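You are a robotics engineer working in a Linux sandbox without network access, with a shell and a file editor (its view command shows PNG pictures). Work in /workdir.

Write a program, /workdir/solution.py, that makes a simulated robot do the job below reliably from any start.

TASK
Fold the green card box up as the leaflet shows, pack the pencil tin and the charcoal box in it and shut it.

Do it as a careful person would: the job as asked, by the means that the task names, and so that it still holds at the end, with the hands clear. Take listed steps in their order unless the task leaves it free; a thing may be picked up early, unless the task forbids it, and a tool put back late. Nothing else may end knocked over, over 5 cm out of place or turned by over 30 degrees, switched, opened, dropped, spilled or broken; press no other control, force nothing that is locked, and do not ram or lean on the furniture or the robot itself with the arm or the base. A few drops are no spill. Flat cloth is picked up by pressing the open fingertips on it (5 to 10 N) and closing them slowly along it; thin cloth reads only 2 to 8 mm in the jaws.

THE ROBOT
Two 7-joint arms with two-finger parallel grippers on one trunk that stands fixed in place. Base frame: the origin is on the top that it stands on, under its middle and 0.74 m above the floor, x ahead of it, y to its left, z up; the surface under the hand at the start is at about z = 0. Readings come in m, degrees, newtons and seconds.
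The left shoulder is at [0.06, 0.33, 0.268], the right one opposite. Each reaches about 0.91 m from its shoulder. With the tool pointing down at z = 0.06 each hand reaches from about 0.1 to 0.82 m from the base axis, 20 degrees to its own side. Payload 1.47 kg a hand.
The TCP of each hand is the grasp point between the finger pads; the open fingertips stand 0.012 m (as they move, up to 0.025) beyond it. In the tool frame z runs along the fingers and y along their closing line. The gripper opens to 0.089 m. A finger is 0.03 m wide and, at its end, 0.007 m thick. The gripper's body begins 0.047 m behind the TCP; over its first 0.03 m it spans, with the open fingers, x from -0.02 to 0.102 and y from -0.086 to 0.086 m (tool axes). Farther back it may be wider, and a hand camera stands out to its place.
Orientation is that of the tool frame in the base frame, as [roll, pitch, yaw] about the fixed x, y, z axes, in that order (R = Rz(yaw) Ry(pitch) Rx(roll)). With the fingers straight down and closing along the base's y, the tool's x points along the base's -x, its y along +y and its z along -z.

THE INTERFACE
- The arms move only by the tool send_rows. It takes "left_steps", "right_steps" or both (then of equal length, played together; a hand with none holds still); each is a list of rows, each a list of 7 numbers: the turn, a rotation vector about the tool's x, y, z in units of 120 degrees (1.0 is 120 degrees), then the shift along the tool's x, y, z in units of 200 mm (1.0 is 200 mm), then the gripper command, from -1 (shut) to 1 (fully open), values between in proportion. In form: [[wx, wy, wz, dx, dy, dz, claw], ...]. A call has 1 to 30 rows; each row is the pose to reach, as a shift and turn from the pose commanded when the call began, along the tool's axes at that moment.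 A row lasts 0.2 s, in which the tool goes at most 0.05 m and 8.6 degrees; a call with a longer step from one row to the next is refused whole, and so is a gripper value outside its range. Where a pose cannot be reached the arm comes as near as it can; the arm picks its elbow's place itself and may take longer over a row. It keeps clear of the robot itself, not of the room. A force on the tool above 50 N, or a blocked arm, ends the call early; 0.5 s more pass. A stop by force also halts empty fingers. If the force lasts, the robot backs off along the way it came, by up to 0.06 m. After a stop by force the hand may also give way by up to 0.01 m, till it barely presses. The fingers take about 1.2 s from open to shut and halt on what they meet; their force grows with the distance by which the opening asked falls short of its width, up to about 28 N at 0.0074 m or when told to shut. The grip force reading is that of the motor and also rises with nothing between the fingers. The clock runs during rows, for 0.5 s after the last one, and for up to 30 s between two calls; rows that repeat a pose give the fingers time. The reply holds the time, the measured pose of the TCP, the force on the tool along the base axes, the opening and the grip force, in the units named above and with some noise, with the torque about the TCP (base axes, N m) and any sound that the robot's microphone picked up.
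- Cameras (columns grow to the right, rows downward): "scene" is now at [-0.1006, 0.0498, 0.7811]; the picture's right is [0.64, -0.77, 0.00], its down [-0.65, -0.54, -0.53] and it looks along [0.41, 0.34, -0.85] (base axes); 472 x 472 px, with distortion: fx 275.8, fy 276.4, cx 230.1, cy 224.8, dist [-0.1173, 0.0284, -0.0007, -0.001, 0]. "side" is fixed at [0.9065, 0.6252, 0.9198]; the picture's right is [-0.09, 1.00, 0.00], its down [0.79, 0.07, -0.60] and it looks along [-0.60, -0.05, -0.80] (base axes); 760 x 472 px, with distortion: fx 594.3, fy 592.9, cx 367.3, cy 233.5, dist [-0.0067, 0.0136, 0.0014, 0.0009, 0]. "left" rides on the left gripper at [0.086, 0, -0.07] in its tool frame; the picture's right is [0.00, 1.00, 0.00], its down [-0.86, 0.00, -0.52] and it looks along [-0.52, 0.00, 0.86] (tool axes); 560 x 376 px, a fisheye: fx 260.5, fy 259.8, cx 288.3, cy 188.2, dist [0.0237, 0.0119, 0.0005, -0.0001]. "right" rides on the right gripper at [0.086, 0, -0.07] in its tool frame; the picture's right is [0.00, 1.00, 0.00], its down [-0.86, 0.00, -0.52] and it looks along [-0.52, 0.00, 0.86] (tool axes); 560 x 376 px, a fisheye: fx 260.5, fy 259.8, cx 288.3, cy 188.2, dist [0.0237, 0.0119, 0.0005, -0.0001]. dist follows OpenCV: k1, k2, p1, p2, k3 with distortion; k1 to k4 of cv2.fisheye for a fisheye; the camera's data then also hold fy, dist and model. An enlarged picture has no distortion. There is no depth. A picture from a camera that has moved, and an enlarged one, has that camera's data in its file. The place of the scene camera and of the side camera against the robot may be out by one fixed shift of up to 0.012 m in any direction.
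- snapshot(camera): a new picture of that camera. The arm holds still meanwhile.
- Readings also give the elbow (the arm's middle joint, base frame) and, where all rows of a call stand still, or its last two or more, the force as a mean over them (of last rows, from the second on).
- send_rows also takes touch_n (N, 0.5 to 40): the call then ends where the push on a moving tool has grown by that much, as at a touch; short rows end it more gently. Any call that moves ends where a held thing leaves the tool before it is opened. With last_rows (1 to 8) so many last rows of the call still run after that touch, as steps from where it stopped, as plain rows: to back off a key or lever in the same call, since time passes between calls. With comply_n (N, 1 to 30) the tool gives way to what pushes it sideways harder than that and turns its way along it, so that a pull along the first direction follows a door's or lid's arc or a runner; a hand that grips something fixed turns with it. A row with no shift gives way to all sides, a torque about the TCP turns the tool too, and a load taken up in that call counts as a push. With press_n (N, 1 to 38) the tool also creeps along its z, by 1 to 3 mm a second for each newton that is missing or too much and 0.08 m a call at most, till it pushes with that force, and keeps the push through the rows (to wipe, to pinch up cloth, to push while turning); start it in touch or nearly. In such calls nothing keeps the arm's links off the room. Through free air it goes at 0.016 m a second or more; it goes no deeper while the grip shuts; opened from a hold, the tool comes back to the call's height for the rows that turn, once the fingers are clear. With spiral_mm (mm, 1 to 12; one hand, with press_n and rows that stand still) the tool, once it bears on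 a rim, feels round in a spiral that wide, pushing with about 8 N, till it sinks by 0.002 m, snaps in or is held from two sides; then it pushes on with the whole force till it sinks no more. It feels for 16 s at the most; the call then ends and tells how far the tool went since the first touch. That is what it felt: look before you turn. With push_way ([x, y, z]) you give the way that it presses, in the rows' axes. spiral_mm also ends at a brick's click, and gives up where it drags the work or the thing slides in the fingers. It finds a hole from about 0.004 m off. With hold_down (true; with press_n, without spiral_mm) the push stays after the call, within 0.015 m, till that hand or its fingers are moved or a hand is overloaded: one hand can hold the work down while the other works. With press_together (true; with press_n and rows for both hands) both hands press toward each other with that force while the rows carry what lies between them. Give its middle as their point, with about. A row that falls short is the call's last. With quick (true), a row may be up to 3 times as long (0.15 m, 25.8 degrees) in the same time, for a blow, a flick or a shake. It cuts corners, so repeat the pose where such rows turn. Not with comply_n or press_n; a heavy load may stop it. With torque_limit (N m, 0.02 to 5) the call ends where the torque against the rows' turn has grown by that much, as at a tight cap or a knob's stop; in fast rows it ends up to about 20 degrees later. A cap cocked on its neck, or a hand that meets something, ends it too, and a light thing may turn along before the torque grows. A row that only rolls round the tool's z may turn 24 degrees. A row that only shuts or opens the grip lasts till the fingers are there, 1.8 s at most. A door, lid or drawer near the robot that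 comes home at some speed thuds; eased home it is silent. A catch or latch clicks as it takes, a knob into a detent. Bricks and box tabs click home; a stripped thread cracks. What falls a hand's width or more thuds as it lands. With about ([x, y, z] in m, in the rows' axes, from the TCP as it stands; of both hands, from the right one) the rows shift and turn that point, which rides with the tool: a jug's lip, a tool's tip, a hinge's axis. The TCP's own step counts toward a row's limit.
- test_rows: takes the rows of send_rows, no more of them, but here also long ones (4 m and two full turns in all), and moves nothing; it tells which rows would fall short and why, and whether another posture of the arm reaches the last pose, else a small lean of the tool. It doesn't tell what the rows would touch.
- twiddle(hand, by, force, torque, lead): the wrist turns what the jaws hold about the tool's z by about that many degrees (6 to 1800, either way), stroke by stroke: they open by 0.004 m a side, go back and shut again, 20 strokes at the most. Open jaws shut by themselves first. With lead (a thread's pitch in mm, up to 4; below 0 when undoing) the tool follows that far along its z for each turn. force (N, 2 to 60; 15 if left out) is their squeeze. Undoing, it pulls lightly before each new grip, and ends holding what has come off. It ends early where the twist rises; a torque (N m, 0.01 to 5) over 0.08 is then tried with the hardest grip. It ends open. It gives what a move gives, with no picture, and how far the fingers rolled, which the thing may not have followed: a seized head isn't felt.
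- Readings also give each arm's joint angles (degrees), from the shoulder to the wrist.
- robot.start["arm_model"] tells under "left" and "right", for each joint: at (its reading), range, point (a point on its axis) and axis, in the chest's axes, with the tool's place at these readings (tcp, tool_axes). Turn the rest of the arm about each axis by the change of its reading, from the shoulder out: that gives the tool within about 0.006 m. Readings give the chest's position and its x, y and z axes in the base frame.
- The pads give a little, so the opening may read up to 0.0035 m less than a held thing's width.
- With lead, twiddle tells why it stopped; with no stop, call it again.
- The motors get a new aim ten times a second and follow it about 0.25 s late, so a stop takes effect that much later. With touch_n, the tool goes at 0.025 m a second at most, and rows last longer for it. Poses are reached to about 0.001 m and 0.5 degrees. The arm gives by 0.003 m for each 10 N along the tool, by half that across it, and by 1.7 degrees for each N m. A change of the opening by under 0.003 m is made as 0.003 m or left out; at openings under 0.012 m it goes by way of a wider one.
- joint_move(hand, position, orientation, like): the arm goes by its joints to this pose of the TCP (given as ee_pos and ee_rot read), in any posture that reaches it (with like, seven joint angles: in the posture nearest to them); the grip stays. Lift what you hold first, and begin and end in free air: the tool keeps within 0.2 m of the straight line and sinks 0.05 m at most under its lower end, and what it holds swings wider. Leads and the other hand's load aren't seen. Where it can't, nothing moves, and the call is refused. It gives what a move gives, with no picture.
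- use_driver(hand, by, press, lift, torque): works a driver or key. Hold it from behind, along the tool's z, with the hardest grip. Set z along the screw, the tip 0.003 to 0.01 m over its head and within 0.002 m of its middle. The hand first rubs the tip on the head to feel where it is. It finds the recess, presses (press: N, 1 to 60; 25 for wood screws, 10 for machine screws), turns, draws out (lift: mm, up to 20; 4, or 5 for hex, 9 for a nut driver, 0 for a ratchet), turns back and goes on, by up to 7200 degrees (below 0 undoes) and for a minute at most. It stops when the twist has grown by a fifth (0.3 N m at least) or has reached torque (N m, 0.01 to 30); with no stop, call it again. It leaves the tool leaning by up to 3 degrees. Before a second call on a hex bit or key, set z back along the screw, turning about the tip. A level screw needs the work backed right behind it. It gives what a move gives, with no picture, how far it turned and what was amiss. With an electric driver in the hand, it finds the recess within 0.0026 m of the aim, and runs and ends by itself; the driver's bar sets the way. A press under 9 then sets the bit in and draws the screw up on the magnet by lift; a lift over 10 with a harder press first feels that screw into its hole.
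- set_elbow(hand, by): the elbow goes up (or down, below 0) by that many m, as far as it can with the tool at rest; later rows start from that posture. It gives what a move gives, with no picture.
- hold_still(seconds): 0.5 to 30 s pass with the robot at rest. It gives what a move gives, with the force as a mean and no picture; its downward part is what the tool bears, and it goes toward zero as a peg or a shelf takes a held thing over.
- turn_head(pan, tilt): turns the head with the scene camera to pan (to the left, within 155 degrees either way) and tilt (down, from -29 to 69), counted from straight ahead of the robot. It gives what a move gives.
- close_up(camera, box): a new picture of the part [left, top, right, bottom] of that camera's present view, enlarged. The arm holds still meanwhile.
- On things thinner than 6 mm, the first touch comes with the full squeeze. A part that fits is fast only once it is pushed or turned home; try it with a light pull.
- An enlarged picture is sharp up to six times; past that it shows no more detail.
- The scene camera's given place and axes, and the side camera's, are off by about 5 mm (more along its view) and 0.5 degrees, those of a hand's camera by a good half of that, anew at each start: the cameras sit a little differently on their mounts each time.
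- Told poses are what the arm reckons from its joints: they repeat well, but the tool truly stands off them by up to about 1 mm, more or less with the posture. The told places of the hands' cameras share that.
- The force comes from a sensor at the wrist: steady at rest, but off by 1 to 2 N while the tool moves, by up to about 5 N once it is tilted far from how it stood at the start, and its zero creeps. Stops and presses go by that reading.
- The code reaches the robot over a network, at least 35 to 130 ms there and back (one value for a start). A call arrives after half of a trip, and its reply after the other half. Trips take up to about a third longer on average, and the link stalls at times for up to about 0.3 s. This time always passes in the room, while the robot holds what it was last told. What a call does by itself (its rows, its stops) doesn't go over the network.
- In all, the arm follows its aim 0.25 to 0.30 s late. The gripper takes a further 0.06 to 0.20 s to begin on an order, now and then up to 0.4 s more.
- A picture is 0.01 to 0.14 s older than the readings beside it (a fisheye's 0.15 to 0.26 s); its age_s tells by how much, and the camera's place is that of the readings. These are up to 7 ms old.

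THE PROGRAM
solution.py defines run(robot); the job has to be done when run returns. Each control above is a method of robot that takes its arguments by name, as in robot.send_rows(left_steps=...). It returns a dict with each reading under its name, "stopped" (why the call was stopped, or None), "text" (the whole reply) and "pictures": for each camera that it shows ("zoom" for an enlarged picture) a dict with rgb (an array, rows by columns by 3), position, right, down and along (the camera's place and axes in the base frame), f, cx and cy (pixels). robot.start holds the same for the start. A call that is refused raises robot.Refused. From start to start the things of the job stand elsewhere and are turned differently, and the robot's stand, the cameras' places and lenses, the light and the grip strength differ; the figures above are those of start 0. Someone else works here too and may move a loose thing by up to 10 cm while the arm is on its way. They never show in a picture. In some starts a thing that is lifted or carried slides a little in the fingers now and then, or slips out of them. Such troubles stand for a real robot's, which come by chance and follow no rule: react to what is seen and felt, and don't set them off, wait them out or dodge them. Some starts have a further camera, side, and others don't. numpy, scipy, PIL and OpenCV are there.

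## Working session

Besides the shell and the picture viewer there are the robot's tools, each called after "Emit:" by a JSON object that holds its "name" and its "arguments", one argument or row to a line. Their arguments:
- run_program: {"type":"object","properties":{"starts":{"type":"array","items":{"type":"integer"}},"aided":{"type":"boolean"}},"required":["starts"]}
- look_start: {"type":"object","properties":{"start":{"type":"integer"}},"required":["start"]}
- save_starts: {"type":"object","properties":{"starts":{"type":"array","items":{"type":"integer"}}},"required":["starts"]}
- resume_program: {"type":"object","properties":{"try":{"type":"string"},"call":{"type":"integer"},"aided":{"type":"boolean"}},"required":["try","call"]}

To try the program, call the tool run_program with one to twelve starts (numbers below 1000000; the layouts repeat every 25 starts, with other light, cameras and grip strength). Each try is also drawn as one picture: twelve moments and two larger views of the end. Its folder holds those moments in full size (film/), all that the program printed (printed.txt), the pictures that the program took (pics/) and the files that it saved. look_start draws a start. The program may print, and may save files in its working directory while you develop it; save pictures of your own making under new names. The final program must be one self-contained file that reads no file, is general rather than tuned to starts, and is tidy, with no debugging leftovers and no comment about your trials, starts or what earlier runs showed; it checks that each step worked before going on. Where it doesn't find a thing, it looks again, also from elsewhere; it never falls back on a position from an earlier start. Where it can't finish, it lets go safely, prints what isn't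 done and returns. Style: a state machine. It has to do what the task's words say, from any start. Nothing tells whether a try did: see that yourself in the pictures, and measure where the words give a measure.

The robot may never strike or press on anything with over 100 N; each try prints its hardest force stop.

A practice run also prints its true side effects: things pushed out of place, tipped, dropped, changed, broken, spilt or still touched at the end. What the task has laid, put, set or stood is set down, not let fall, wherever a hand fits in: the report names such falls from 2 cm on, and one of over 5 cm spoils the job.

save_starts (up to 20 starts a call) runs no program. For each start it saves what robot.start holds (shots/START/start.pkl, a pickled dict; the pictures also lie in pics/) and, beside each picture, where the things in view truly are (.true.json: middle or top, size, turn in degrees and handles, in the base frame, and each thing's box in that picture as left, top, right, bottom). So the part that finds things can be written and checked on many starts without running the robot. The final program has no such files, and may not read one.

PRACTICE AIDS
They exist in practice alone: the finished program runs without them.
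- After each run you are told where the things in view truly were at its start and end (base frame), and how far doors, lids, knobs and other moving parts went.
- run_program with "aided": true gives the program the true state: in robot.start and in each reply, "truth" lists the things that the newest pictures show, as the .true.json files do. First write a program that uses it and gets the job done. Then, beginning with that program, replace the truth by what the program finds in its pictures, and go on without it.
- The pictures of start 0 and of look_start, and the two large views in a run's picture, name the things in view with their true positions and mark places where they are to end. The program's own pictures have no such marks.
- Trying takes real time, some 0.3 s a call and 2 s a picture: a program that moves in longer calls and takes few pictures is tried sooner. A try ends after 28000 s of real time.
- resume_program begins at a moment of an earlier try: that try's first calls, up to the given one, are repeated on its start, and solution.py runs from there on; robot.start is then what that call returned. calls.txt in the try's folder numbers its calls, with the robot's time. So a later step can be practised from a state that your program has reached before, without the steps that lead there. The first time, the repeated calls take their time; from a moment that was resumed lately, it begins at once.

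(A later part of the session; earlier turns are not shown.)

View /tmp/a.png

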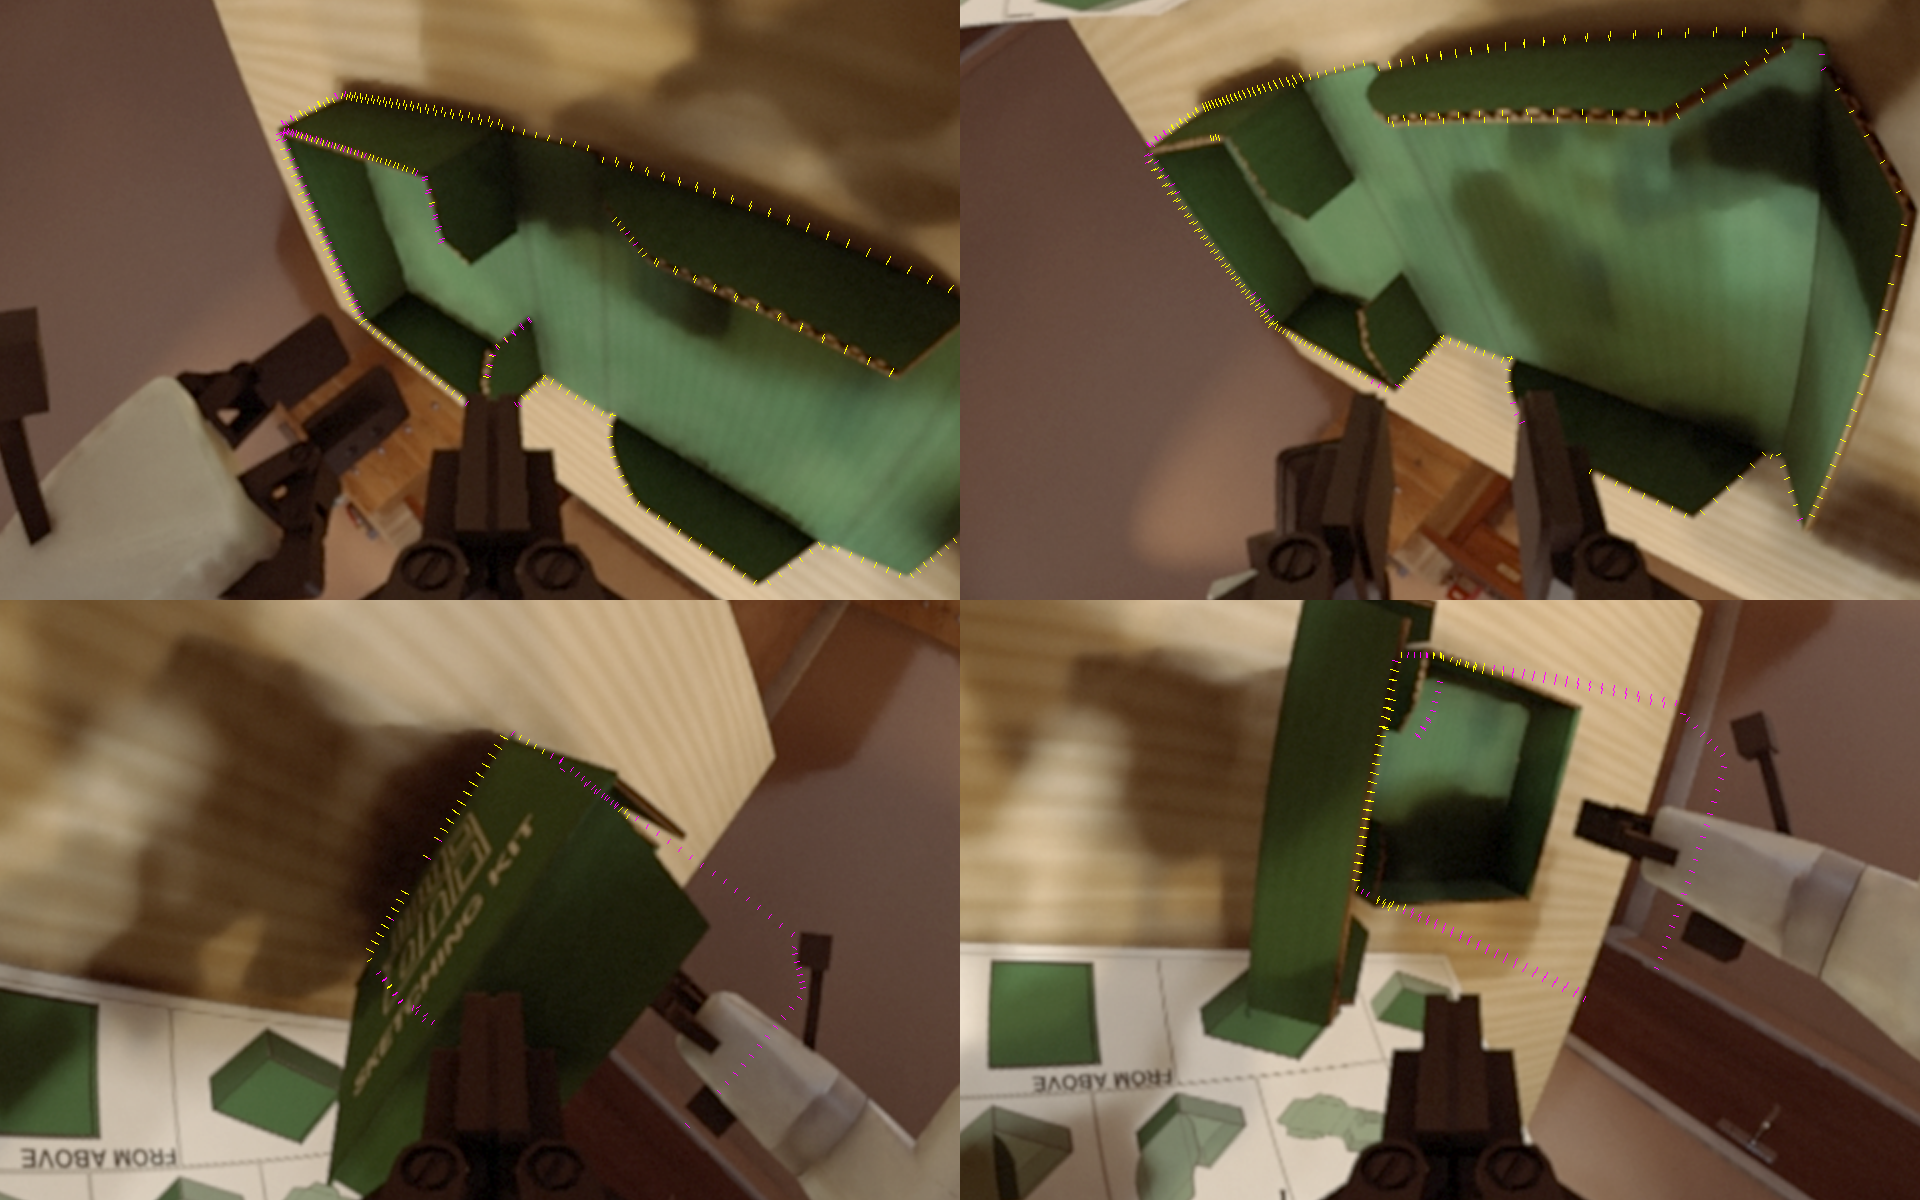

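```bash
cd /workdir && grep -n "pick\|put\|left the tool\|no longer" runs/06[68]*/log.txt | sed 's/runs.//; s/.log.txt:[0-9]*://; s/  */ /g' | cut -c1-170 | head -70
```

```text
066_start0 189 t=438 snap view<pick:927 
066_start0 193 t=448 send travel<pick:806 l tip=[ 14.8 -242.3 87.9] F=[-0.1 -0.2 0. ] w=72.1 
066_start0 194 t=452 send travel<pick:806 l tip=[ 24.9 -267. 77.9] F=[-0.3 -0.6 0.5] w=72.1 el=92 
066_start0 195 t=453 send travel<pick:806 l tip=[ 29. -272.1 68.7] F=[ 0.1 -0.1 0.1] w=72.1 el=99 
066_start0 196 t=456 send pick<park:1258 l tip=[ 28.8 -272.2 8.6] F=[-0.2 -0.4 0.2] w=72.1 el=101 
066_start0 197 t=458 send pick<park:1260 l tip=[ 28.9 -272.3 3.2] F=[-0.1 -0.4 0.3] w=44.1 el=101 
066_start0 198 t=460 send pick<park:1264 l tip=[ 29.8 -271.6 42.8] F=[-0.2 -0.2 -0.7] w=44.1 el=98 
066_start0 199 t=464 send travel<put:806 l tip=[ 46.5 -268.8 42.8] F=[-0.3 -0.4 -0.7] w=44.1 el=74 
066_start0 200 t=466 join travel<put:806 
066_start0 201 t=469 send put<park:1279 l tip=[ 47.4 -268.4 3.3] F=[ 0. -0.1 0.3] w=44.1 
066_start0 202 t=471 send put<park:1283 l tip=[ 47.3 -268.5 4.7] F=[-0.3 -0.4 0.1] w=53.9 
066_start0 203 t=472 send put<park:1284 l tip=[ 47.2 -268.3 54.5] F=[-0.2 -1. -0.2] w=53.9 
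066_start0 225 t=534 send front_wall<crease:1115 l tip=[ 0.3 -67.1 19.2] F=[-0.1 -1. 0.3] w=31.5 O=[-3 1 25] FW=90 IW=46 LFE=91 LS=90 RFE=91 RS=90 WT=97 STOP row 11 (left
066_start0 389 t=921 snap view<pick:927 
066_start0 392 t=928 send travel<pick:806 r tip=[ -95.2 -112.2 71.3] F=[0.3 0. 0.6] w=65.5 
066_start0 393 t=929 join travel<pick:806 
066_start0 394 t=931 send pick<park:1258 r tip=[ -95.7 -112.9 45.8] F=[ 0.4 -0. 0.4] w=65.5 BW=12
066_start0 401 t=939 snap view<pick:927 
066_start0 402 t=942 send travel<pick:806 r tip=[ -93.1 -115.6 71.1] F=[ 0.1 -0.3 0.6] w=65.5 
066_start0 403 t=944 send pick<park:1258 r tip=[ -93.1 -115.4 11.1] F=[0.2 0.4 0.5] w=65.5 
066_start0 404 t=948 send pick<park:1260 r tip=[ -93.7 -114.6 6.7] F=[0.2 0.2 0.9] w=37.1 
066_start0 405 t=949 send pick<park:1264 r tip=[ -93.1 -114.2 46.9] F=[0.3 0.1 0.1] w=37.1 
066_start10 170 t=406 send front_wall<crease:1115 l tip=[ -0.6 -66.9 18.7] F=[-0.5 -0.6 0. ] w=33.6 O=[ 2 3 24] FW=89 IW=45 LFE=90 LS=90 RS=90 WT=96 STOP row 11 (left han
066_start6 28 t=49 snap view<pick:927 
066_start6 29 t=53 send travel<pick:806 l tip=[ 10.8 -234.8 70.6] F=[-0.3 -0.2 0.5] w=72.0 
066_start6 30 t=55 send travel<pick:806 l tip=[ 13.3 -247.6 67.7] F=[-0.1 0. 0.3] w=72.0 el=45 
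066_start6 31 t=56 join travel<pick:806 
066_start6 32 t=59 send pick<park:1258 l tip=[ 12.6 -247.4 8.7] F=[-0.4 -0.1 0.6] w=72.0 
066_start6 33 t=62 send pick<park:1260 l tip=[ 12.6 -247.4 3.1] F=[-0.2 0.2 1. ] w=43.9 
066_start6 34 t=63 send pick<park:1264 l tip=[ 13.2 -248.2 43.4] F=[-0.2 0.2 -0.2] w=43.9 
066_start7 13 t=25 snap view<pick:927 
066_start7 14 t=29 send travel<pick:806 l tip=[ -30.7 -318.9 99.5] F=[ 0.3 0.2 -0.6] w=71.9 
066_start7 15 t=33 send travel<pick:806 l tip=[ -25.4 -302. 71.6] F=[0.1 0.4 0.3] w=71.9 el=104 
066_start7 16 t=34 send travel<pick:806 l tip=[ -24.5 -301.4 68.2] F=[-0.3 -0. 0. ] w=71.9 el=108 
066_start7 17 t=37 send pick<park:1258 l tip=[ -23.7 -301.8 8.2] F=[-0.2 -0.1 0. ] w=71.9 el=118 
066_start7 18 t=40 send pick<park:1260 l tip=[ -23.8 -301.9 2.7] F=[-0.2 -0.1 0.4] w=44.0 el=118 
066_start7 19 t=41 send pick<park:1264 l tip=[ -24. -301.6 42.9] F=[-0.2 0.1 -0.9] w=44.0 el=112 
066_start7 204 t=493 send front_wall<crease:1120 l tip=[ -0.4 -79.3 53.5] F=[0.4 0.2 1.1] w=32.9 O=[-1 -1 26] FW=66 IW=48 LBE=81 RFE=88 RS=88 WT=67 STOP row 3 (left hand)
066_start7 228 t=535 send front_wall<crease:1120 l tip=[ -0.4 -78.6 60.4] F=[0.6 0.4 0. ] w=32.5 O=[-2 -1 26] FW=58 IW=46 LFE=88 RFE=86 RS=88 WT=64 STOP row 3 (left hand)
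066_start7 252 t=576 send front_wall<crease:1120 l tip=[ 0.7 -78.5 59.9] F=[ 0.5 0.6 -0.2] w=33.2 O=[-2 2 27] FW=54 IW=53 LBE=77 LFE=89 RFE=86 WT=60 STOP row 3 (left hand
068_start0 17 t=33 send drag<shift_box:1242 l tip=[ 42.6 -41.6 37.9] F=[-0.2 -0.1 -0.3] w=59.8 STOP row 3 (left hand): the held thing left the tool; the commanded pose is
068_start0 213 t=439 snap view<pick:928 
068_start0 217 t=449 send travel<pick:808 l tip=[ -29.2 -263.8 75.3] F=[ 0.6 -0.5 -0.2] w=72.1 
068_start0 218 t=451 send travel<pick:808 l tip=[ -13.7 -268.5 68.8] F=[-0. -0.3 0.1] w=72.1 
068_start0 219 t=454 send pick<park:1260 l tip=[ -14.2 -268.7 8.6] F=[ 0.1 -0.5 0.2] w=72.1 
068_start0 220 t=457 send pick<park:1262 l tip=[ -14.2 -268.7 2.9] F=[-0. -0.6 0.4] w=44.1 
068_start0 221 t=458 send pick<park:1266 l tip=[ -14.2 -268.1 42.6] F=[ 0.1 -0.4 -0.5] w=44.1 
068_start0 222 t=461 send travel<put:808 l tip=[ 4.5 -266. 42.6] F=[-0.3 -0.3 -0.3] w=44.1 
068_start0 223 t=464 send put<park:1281 l tip=[ 5. -266.9 3.3] F=[ 0.1 -0.4 0.5] w=44.1 
068_start0 224 t=466 send put<park:1285 l tip=[ 4.9 -267. 4.7] F=[ 0.2 -0.2 0.2] w=53.9 
068_start0 225 t=467 send put<park:1286 l tip=[ 5.2 -266.7 54.5] F=[ 0.2 -0.6 0. ] w=53.9 
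068_start0 248 t=531 send front_wall<crease:1117 l tip=[ -1.6 -66.4 19.5] F=[ 0.2 -0.8 0.6] w=31.8 O=[-2 2 24] IW=44 LFE=90 LS=90 RS=90 WT=97 STOP row 11 (left hand): the
068_start0 404 t=868 snap view<pick:928 
068_start0 405 t=873 send travel<pick:808 l tip=[ -26.1 -218. 74.4] F=[-0.1 -0.5 -0.1] w=71.7 
068_start0 406 t=874 send travel<pick:808 l tip=[ -25. -223.2 68. ] F=[-0.2 -0.2 -0.3] w=71.7 
068_start0 407 t=877 send pick<pack:1260 l tip=[ -24.9 -222.6 8.6] F=[-0.1 -0.5 0.1] w=71.7 
068_start0 408 t=880 send pick<pack:1262 l tip=[ -25. -222.7 3.1] F=[-0.1 -0.6 0.4] w=44.1 
068_start0 409 t=881 send pick<pack:1266 l tip=[ -25. -223.1 42.8] F=[-0.3 -0.7 -0.7] w=44.1 
068_start0 410 t=886 send travel<put:808 l tip=[-17.5 -98.7 82.4] F=[-0.1 -0.6 -0.6] w=44.1 
068_start0 411 t=888 send travel<put:808 l tip=[ 0.4 -22.9 80.3] F=[-0. -0.7 -0.7] w=44.1 
068_start0 412 t=893 send put<pack:1281 l tip=[ 0.3 -23. 5.7] F=[-0.1 -0.3 0.7] w=44.1 
068_start0 413 t=895 send put<pack:1285 l tip=[ 0.3 -23. 7.1] F=[-0.2 -0.8 0. ] w=53.9 
068_start0 414 t=897 send put<pack:1286 l tip=[ -0. -22.9 92.1] F=[-0.1 -0.8 -0.3] w=53.9 
068_start0 428 t=922 snap view<pick:928 
068_start0 429 t=926 send travel<pick:808 l tip=[ 83.5 488.9 76.6] F=[-0.8 -0.7 0.2] w=66.1 
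068_start0 430 t=927 send travel<pick:808 l tip=[ 93.7 482.5 71.5] F=[-0.3 -0.2 -0.4] w=66.1 
068_start0 431 t=930 send pick<park:1260 l tip=[ 93.7 481.7 11.4] F=[-0.3 -0.7 -0.2] w=66.1 
068_start0 432 t=933 send pick<park:1262 l tip=[ 94.3 480.7 7. ] F=[-0.2 -1. 0.4] w=37.1 
068_start0 433 t=934 send pick<park:1266 l tip=[ 94.6 480.5 46.5] F=[-0.3 -0.5 -0.7] w=37.1 
068_start0 434 t=937 send travel<put:808 l tip=[-17.3 519.4 47.1] F=[-0.1 -0.9 -0.7] w=37.1 
```

```bash
cd /workdir; wc -l src/*.py; cat build.sh
```

```text
  214 src/10_geometry.py
  157 src/20_room.py
  255 src/30_plan.py
  219 src/40_arms.py
  119 src/50_shot.py
  143 src/52_fit.py
  247 src/55_eyes.py
  364 src/60_skills.py
  178 src/70_job.py
 1896 total
#!/bin/bash
cat /workdir/src/*.py > /workdir/sol.py
```

```bash
cd /workdir; cat src/00_*.py src/10_geometry.py src/20_room.py
```

```text
"""Folds the green card box, packs the pencil tin and the charcoal box in it and shuts it.

In each step one hand (STEADY) holds the card while the other (WORKING) folds it; which is which depends on their reach.
The box's frame has its origin under the middle of the box's floor, y toward the lid, z up.
Lengths are in metres, angles in degrees, forces in newtons. Poses are 4 x 4 matrices.
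"""
import itertools
import re

import cv2
import numpy as np
from scipy.ndimage import map_coordinates
from scipy.sparse import coo_matrix
from scipy.sparse.csgraph import dijkstra
from scipy.spatial import cKDTree
from scipy.spatial.transform import Rotation


class Failed(Exception):
    """A step did not work."""


class Cramped(Failed):
    """An arm had less room than was reckoned with."""


# ---------------------------------------------------------------------------------- geometry

def sin(angle):
    return np.sin(np.radians(angle))


def cos(angle):
    return np.cos(np.radians(angle))


def wrap(angle):
    return (angle + 180) % 360 - 180


def heading(v):
    return np.degrees(np.arctan2(v[..., 1], v[..., 0]))


def norm(v):
    return np.sqrt(dot(v, v))


def unit(v):
    return v / (norm(v)[..., None] + 1e-12)


def dot(a, b):
    return np.einsum("...i,...i->...", a, b)


def spin(vector):
    """The rotation (or rotations) by a rotation vector."""
    return Rotation.from_rotvec(vector, degrees=True).as_matrix()


def rx(angle):
    return spin([angle, 0, 0])


def ry(angle):
    return spin(np.multiply.outer(angle, [0, 1.0, 0]))


def rz(angle):
    return spin(np.multiply.outer(angle, [0, 0, 1.0]))


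def pose(R=np.eye(3), p=(0, 0, 0)):
    M = np.zeros(np.broadcast_shapes(np.shape(R)[:-2], np.shape(p)[:-1]) + (4, 4))
    M[..., :3, :3], M[..., :3, 3], M[..., 3, 3] = R, p, 1
    return M


def shift(x=0.0, y=0.0, z=0.0):
    return pose(p=(x, y, z))


def flat(place):
    """The pose of a place (x, y, yaw) on the table."""
    place = np.asarray(place, float)
    return pose(rz(place[..., 2]), place * [1, 1, 0])


def place_of(M):
    return np.array([M[0, 3], M[1, 3], heading(M[:3, 0])])


def about(R, point):
    return pose(R, point - R @ np.asarray(point, float))


def apply(M, points):
    """Points (n x 3) carried by a pose, or by each of a stack of poses."""
    return np.asarray(points, float) @ np.swapaxes(M[..., :3, :3], -1, -2) + M[..., None, :3, 3]


def coordinates(M, points):
    """The x, y and z of points (in any shape) carried by a pose."""
    return np.tensordot(M[:3, :3], points, (1, -1)) + M[:3, 3].reshape([3] + [1] * (np.ndim(points) - 1))


def turn_between(A, B):
    return Rotation.from_matrix(A[:3, :3].T @ B[:3, :3]).as_rotvec(degrees=True)


def gap(A, B):
    return norm(A[:3, 3] - B[:3, 3]), norm(turn_between(A, B))


def between(A, B, s):
    return pose(A[:3, :3] @ spin(turn_between(A, B) * s), A[:3, 3] + (B[:3, 3] - A[:3, 3]) * s)


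def rim(corners, spacing):
    """Points along a closed polygon, and the direction of its edge at each."""
    points, ways = [], []
    for a, b in zip(corners, np.roll(corners, -1, 0)):
        n = max(1, round(norm(b - a) / spacing))
        points += [a + (b - a) * (i + 0.5) / n for i in range(n)]
        ways += [unit(b - a)] * n
    return np.array(points), np.array(ways)


def rectangle(length, width, z=0.0):
    return np.array([[sx * length / 2, sy * width / 2, z] for sx, sy in ((1, 1), (-1, 1), (-1, -1), (1, -1))])


# ---------------------------------------------------------------------------------- the things

CARD = 0.003
WALL_TOP = 0.0527
FRONT_WALL_Y = -0.0782
ITEMS = {"pencil tin": (0.128, 0.044, 0.017), "charcoal box": (0.115, 0.038, 0.018)}
PACKED_Y = {"pencil tin": -0.023, "charcoal box": 0.04}
LEAFLET = np.array([[0.21, -0.0965, 0.005], [0.21, 0.055, 0.267], [-0.21, 0.055, 0.267], [-0.21, -0.0965, 0.005]])


def card_panels():
    """name: (parent, frame of its crease with x toward the free edge, outline), all as the blank lies flat."""
    def mirrored(half):
        return half + [(-x, y) for x, y in reversed(half)]

    table = {
        "floor": (None, (0, 0, 0), mirrored([(86.5, -81.5), (86.5, 81.5)])),
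        "front wall": ("floor", (0, -81.5, -90), mirrored([(88, -130.7), (88, -81.5)])),
        "wall top": ("front wall", (0, -130.7, -90), mirrored([(83.6, -137.3), (83.6, -130.7)])),
        "inner wall": ("wall top", (0, -137.3, -90),
                       mirrored([(31, -184), (31, -187), (64, -187), (64, -184), (80.7, -184), (83.6, -137.3)])),
        "back wall": ("floor", (0, 81.5, 90), mirrored([(86.5, 81.5), (86.5, 130.9)])),
        "lid": ("back wall", (0, 130.9, 90), mirrored([(83, 130.9), (83, 283.7)])),
        "flap": ("lid", (0, 283.7, 90), mirrored([(77.7, 283.7), (65.5, 324)])),
    }
    for side, s in (("right", 1), ("left", -1)):
        for name, parent, (x, y, way), outline in (
                ("side", "floor", (86.5, 20, 0), [(86.5, -78.5), (136, -78.5), (136, 78.5), (86.5, 78.5)]),
                ("front ear", f"{side} side", (112, -78.2, -90),
                 [(90.5, -78.2), (90.5, -137), (123.5, -137), (134, -118), (134, -78.2)]),
                ("back ear", f"{side} side", (112, 78.2, 90),
                 [(134, 78.2), (134, 117.5), (123.5, 135), (90.5, 135), (90.5, 78.2)]),
                ("wing", "lid", (82, 235, 0),
                 [(82, 136), (96, 143), (111, 159), (123.3, 181), (123.3, 262), (82, 277.5)])):
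            table[f"{side} {name}"] = (parent, (s * x, y, 90 + s * (way - 90)), [(s * u, v) for u, v in outline[::s]])
    return {name: (parent, flat((x / 1000, y / 1000, way)), np.array([(u, v, 0) for u, v in outline]) / 1000)
            for name, (parent, (x, y, way), outline) in table.items()}


PANELS = card_panels()


def panel_poses(angles):
    """Where each panel is in the box's frame when the creases stand at these angles."""
    hinges = np.array([crease for _, crease, _ in PANELS.values()]) @ shift(z=CARD / 2)
    turns = hinges @ pose(ry([-angles.get(name, 0) for name in PANELS])) @ np.linalg.inv(hinges)
    poses = {None: np.eye(4)}
    for (name, (parent, _, _)), turn in zip(PANELS.items(), turns):
        poses[name] = poses[parent] @ turn
    return np.array([poses[name] for name in PANELS])


def card_points(angles, spacing=0.02, names=PANELS, inset=0.0):
    """Points on the edges of these panels and across them."""
    out = []
    for M, (name, (_, _, outline)) in zip(panel_poses(angles), PANELS.items()):
        edge, middle = np.vstack([outline, rim(outline, spacing)[0]]), outline.mean(0)
        if name in names:
            out.append(apply(M, np.vstack([edge + inset * unit(middle - edge), (edge + middle) / 2, middle])))
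    return np.vstack(out)


# ---------------------------------------------------------------------------------- the hand

def down(camera):
    """Fingers straight down, the hand's camera toward this heading."""
    return rz(camera) @ rx(180)


def leaning(way, tilt, camera=0):
    """Fingers tilted to point toward the heading way; camera 0 is on top, 180 underneath."""
    return rz(way) @ ry(-tilt) @ down(camera)


def tip(R, point, width=0.0, finger=0, x=0.0):
    """The hand's pose with its fingertips' middle (or the pad's end of finger +1 or -1) at the point."""
    return pose(R, np.asarray(point, float) - R @ tip_offset(width, finger, x))


def tip_offset(width, finger=0, x=0.0):
    return np.array([x, finger * width / 2, np.sqrt(0.055 ** 2 - (width / 2 - 0.0089) ** 2) - 0.0297])


# ---------------------------------------------------------------------------------- arms and room

SHOULDER = {"left": np.array([0.06, 0.33, 0.268]), "right": np.array([0.06, -0.33, 0.268])}
HANDS = ("left", "right")
OTHER = {"left": "right", "right": "left"}
UP = np.array([0.0, 0.0, 1.0])
MAST = [((0, 0, 0.1), (-0.13, 0, 0.75), 0.03), ((-0.06, 0, 0.09), (0.05, 0, 0.11), 0.04), ((0, 0, 0), (0, 0, 0.05), 0.055)]
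COLUMN = {hand: (SHOULDER[hand] * [1, 1, 0], SHOULDER[hand], 0.068) for hand in HANDS}
PLUGS = [(foot + [0, 0, 0.025], foot + [-0.085, 0, 0.025], 0.025) for foot, _, _ in COLUMN.values()]
TRAVEL_Z = 0.33

# The right arm: each joint's offset (across, along) from the one before, and balls (link, x, y, z, radius)
# that cover its links. The left arm is its mirror image.
JOINT_OFFSETS = ((0, 0), (0, 0), (0, 0), (0.0525, 0.293), (-0.0775, 0.3425), (0, 0), (-0.076, 0.2467))
JOINT_LIMITS = np.array([[-160, -110, -100, 0, -80, -60, -160], [160, 112, 100, 190, 80, 150, 160]])
MIRROR = {"right": np.ones(7), "left": np.array([-1, 1, -1, 1, -1, 1, -1])}
LINK_BALLS = np.array([
    (0, 0, 0, 0, 70), (0, 0, 76, 0, 61), (1, 0, 64, 100, 68), (1, 0, 0, 100, 55), (1, 7, 15, 182, 65), (2, 34, 14, 288, 72),
    (3, 0, -45, 0, 52), (3, -5, -100, 5, 54), (3, -60, -90, 65, 50), (3, -75, -40, 90, 50), (3, -82, 6, 121, 56),
    (4, 10, 6, -158, 42), (4, 0, -25, -80, 38), (4, 6, -45, 9, 36), (4, 9, 23, 3, 34), (5, -48, 8, 8, 37),
    (5, -76, 0, -4, 41), (5, -76, 0, 49, 42)]) / [1, 1000, 1000, 1000, 1000]
UPPER_BALLS, LOWER_BALLS, ARM_BALLS = 4, 12, len(LINK_BALLS)


def hand_balls(width):
    """Balls (x, y, z, radius) in the tool's frame that cover the hand."""
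    balls = [(0.086, 0, -0.08, 0.025), (0.055, 0, -0.11, 0.016), (-0.04, 0, -0.1, 0.026)]
    for s in (1, -1):
        balls += [(0, s * 0.015, -0.135, 0.04), (0, s * 0.022, -0.08, 0.034), (0, s * (0.035 + 0.4 * width), -0.052, 0.018),
                  (0, s * (width / 2 + 0.002), -0.02, 0.015), (0, s * width / 2, 0.008, 0.015)]
    return np.array(balls)


def links(hand, joints):
    """For each link, its x, y and z axes and a point on its joint's axis (the TCP for the last)."""
    (x, y, z), point, frames = np.eye(3), SHOULDER[hand], np.zeros(joints.shape + (4, 3))
    angles = (joints + [0, 0, 0, 0, 0, 0, 180])[..., None]
    for k, (across, along) in enumerate(JOINT_OFFSETS):
        c, s, point = cos(angles[..., k, :]), sin(angles[..., k, :]), point + across * x + along * z
        x, y, z = (c * x - s * z, y, c * z + s * x) if k % 2 else (c * x + s * y, c * y - s * x, z)
        for row, vector in enumerate((x, y, z, point)):
            frames[..., k, row, :] = vector
    return frames


def elbow_up(hand, poses):
    """The joint angles with the whole arm in one upright plane; exact unless the fingers lean out of it."""
    upper, fore, x, z = np.hypot(*JOINT_OFFSETS[3]), np.hypot(*JOINT_OFFSETS[4]), poses[..., :3, 0], poses[..., :3, 2]
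    root = poses[..., :3, 3] - JOINT_OFFSETS[6][1] * z - SHOULDER[hand]
    outward = unit(root * [1, 1, 0])
    lean = np.degrees(np.arctan2(dot(z, outward), -z[..., 2]))
    far, high = dot(root, outward) + JOINT_OFFSETS[6][0] * cos(lean), root[..., 2] + JOINT_OFFSETS[6][0] * sin(lean)
    span = np.clip(np.hypot(far, high), 0.06, 0.648)
    pitch = np.degrees(np.arctan2(far, high) - np.arccos((span ** 2 + upper ** 2 - fore ** 2) / (2 * span * upper))) - 10.16
    bend = np.degrees(np.arccos((span ** 2 - upper ** 2 - fore ** 2) / (2 * fore * upper))) + 22.91
    offset = unit(np.cross(z, np.cross(UP, outward)))
    roll = np.degrees(np.arctan2(dot(np.cross(offset, x), z), dot(offset, x)))
    return np.stack([heading(outward), pitch, 0 * pitch, bend, 0 * pitch, 180 - lean - pitch - bend, roll], -1)


def solve(hand, poses, seed=None):
    """The joint angles for these poses that take the least turning from the seed."""
    seed = elbow_up(hand, poses) if seed is None else seed
    joints, goals = np.array(seed).reshape(-1, 7), np.swapaxes(poses, -1, -2).reshape(-1, 4, 4)[..., :3]
    rows = np.nonzero(joints[:, 3] > 30)[0]
    for _ in range(7):
        frames = links(hand, joints[rows])
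        error = np.hstack([goals[rows, 3] - frames[:, 6, 3], 0.125 * np.cross(frames[:, 6, :3], goals[rows, :3]).sum(1)])
        rows, frames, error = (part[norm(error) > 0.001] for part in (rows, frames, error))
        if not len(rows):
            break
        axes = frames[:, range(7), [2, 1, 2, 1, 2, 1, 2]]
        J = np.concatenate([np.cross(axes, frames[:, 6:, 3] - frames[:, :, 3]), 0.25 * axes], -1)
        step = np.degrees(J @ np.linalg.solve(np.swapaxes(J, 1, 2) @ J + 2e-4 * np.eye(6), error[..., None]))[..., 0]
        joints[rows] += step * np.minimum(1, 25 / norm(step))[:, None]
    return joints.reshape(seed.shape)


def posture(hand, poses, width, joints=None):
    """Centres and radii of the balls of the arm and its hand, and the room left to its limits (below 0: out of reach)."""
    joints = solve(hand, poses) if joints is None else joints
    frames, tool = links(hand, joints), hand_balls(width)
    local = np.c_[LINK_BALLS[:, 1:4] * [1, MIRROR[hand][0], 1], np.ones(ARM_BALLS)]
    centres = (local[:, None] @ frames[..., LINK_BALLS[:, 0].astype(int), :, :])[..., 0, :]
    span, miss = norm(frames[..., 4, 3, :] - SHOULDER[hand]), norm(frames[..., 6, 3, :] - poses[..., :3, 3])
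    slack = np.minimum.reduce([0.641 - span, span - 0.135, 0.1 - 20 * miss,
                               0.002 * np.minimum(joints - JOINT_LIMITS[0], JOINT_LIMITS[1] - joints).min(-1)])
    return np.concatenate([centres, apply(poses, tool[:, :3])], -2), np.r_[LINK_BALLS[:, 4], tool[:, 3]], slack


def some(balls, start, stop=None):
    return balls[0][..., start:stop, :], balls[1][start:stop]


def to_capsule(points, a, b, radius):
    a, way = np.array(a, float), np.subtract(b, a)
    s = np.clip((points - a) @ way / (way @ way), 0, 1)
    return norm(points - a - s[..., None] * way) - radius


def apart(balls, others):
    """The least distance between two sets of balls."""
    (a, ra), (b, rb) = balls[:2], others[:2]
    squares = dot(a, a)[..., :, None] + dot(b, b)[..., None, :] - 2 * a @ np.swapaxes(b, -1, -2)
    return (np.sqrt(abs(squares)) - ra[:, None] - rb).min((-1, -2))


class Room:
    """What is known to be table (a pose on its near edge with y across it, its extent and depth), and the leaflet."""

    def __init__(self, table, depth, leaflet):
        self.table, self.depth, self.leaflet = np.linalg.inv(table), depth, leaflet
        self.ends, self.caution = (np.inf, -np.inf), 0.0
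        self.covers(np.vstack([apply(leaflet, rectangle(0.42, 0.193)), *(SHOULDER[hand] + rectangle(0.12, 0.12) for hand in HANDS)]))

    def covers(self, points):
        """Takes note that the table reaches under these points."""
        x, y, _ = coordinates(self.table, points)
        self.ends, self.depth = (min(self.ends[0], x.min()), max(self.ends[1], x.max())), max(self.depth, y.max())

    def on_table(self, points):
        """How far inside the table's edges the points lie."""
        x, y, _ = coordinates(self.table, points)
        return np.minimum(np.minimum(x - self.ends[0], self.ends[1] - x), np.minimum(y, self.depth - y))

    def to_leaflet(self, points):
        x, y, z = coordinates(np.linalg.inv(self.leaflet), points)
        profile = np.maximum(np.maximum(-0.87 * (y + 0.099) + 0.493 * z, 0.988 * (y - 0.0965) + 0.154 * z), z - 0.267)
        beside = abs(x) - 0.21
        return np.where((profile > 0) & (beside > 0), np.hypot(profile, beside), np.maximum(profile, beside))

    def to_furniture(self, points, beside=0.2):
        """The distance to the leaflet, or to where a wall may stand behind or beside the table."""
        x, y, _ = coordinates(self.table, points)
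        walls = np.minimum(np.minimum(x - self.ends[0], self.ends[1] - x) + beside, self.depth - y)
        return np.minimum(walls, self.to_leaflet(points))

    @staticmethod
    def to_robot(points, hands=HANDS):
        """The distance to the mast and to these arms' columns."""
        return np.minimum.reduce([to_capsule(points, *part) for part in MAST + PLUGS + [COLUMN[hand] for hand in hands]])

    def gaps(self, hand, poses, width, joints=None):
        """The arm's balls at these poses, and the room left to its limits, to the robot itself and to the furniture."""
        *balls, slack = posture(hand, poses, width, joints)
        (tool, radii), (elbow, thick) = some(balls, LOWER_BALLS), some(balls, UPPER_BALLS, LOWER_BALLS)
        robot = np.minimum.reduce([(self.to_robot(tool) - radii).min(-1), (self.to_robot(elbow, []) - thick).min(-1),
                                   apart((tool, radii), some(balls, 0, UPPER_BALLS)) + 0.005])
        furniture = np.minimum((self.to_furniture(tool) - radii).min(-1), (self.to_furniture(elbow, 0.35) - thick).min(-1))
        return *balls, np.stack([slack - self.caution, robot - self.caution, furniture], -1)

    def fit(self, hand, poses, width):
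        """The arm's balls at these poses, and the least room that it has."""
        centres, radii, gaps = self.gaps(hand, poses, width)
        return centres, radii, gaps.min(-1)cat: 'src/00_*.py': No such file or directory
```

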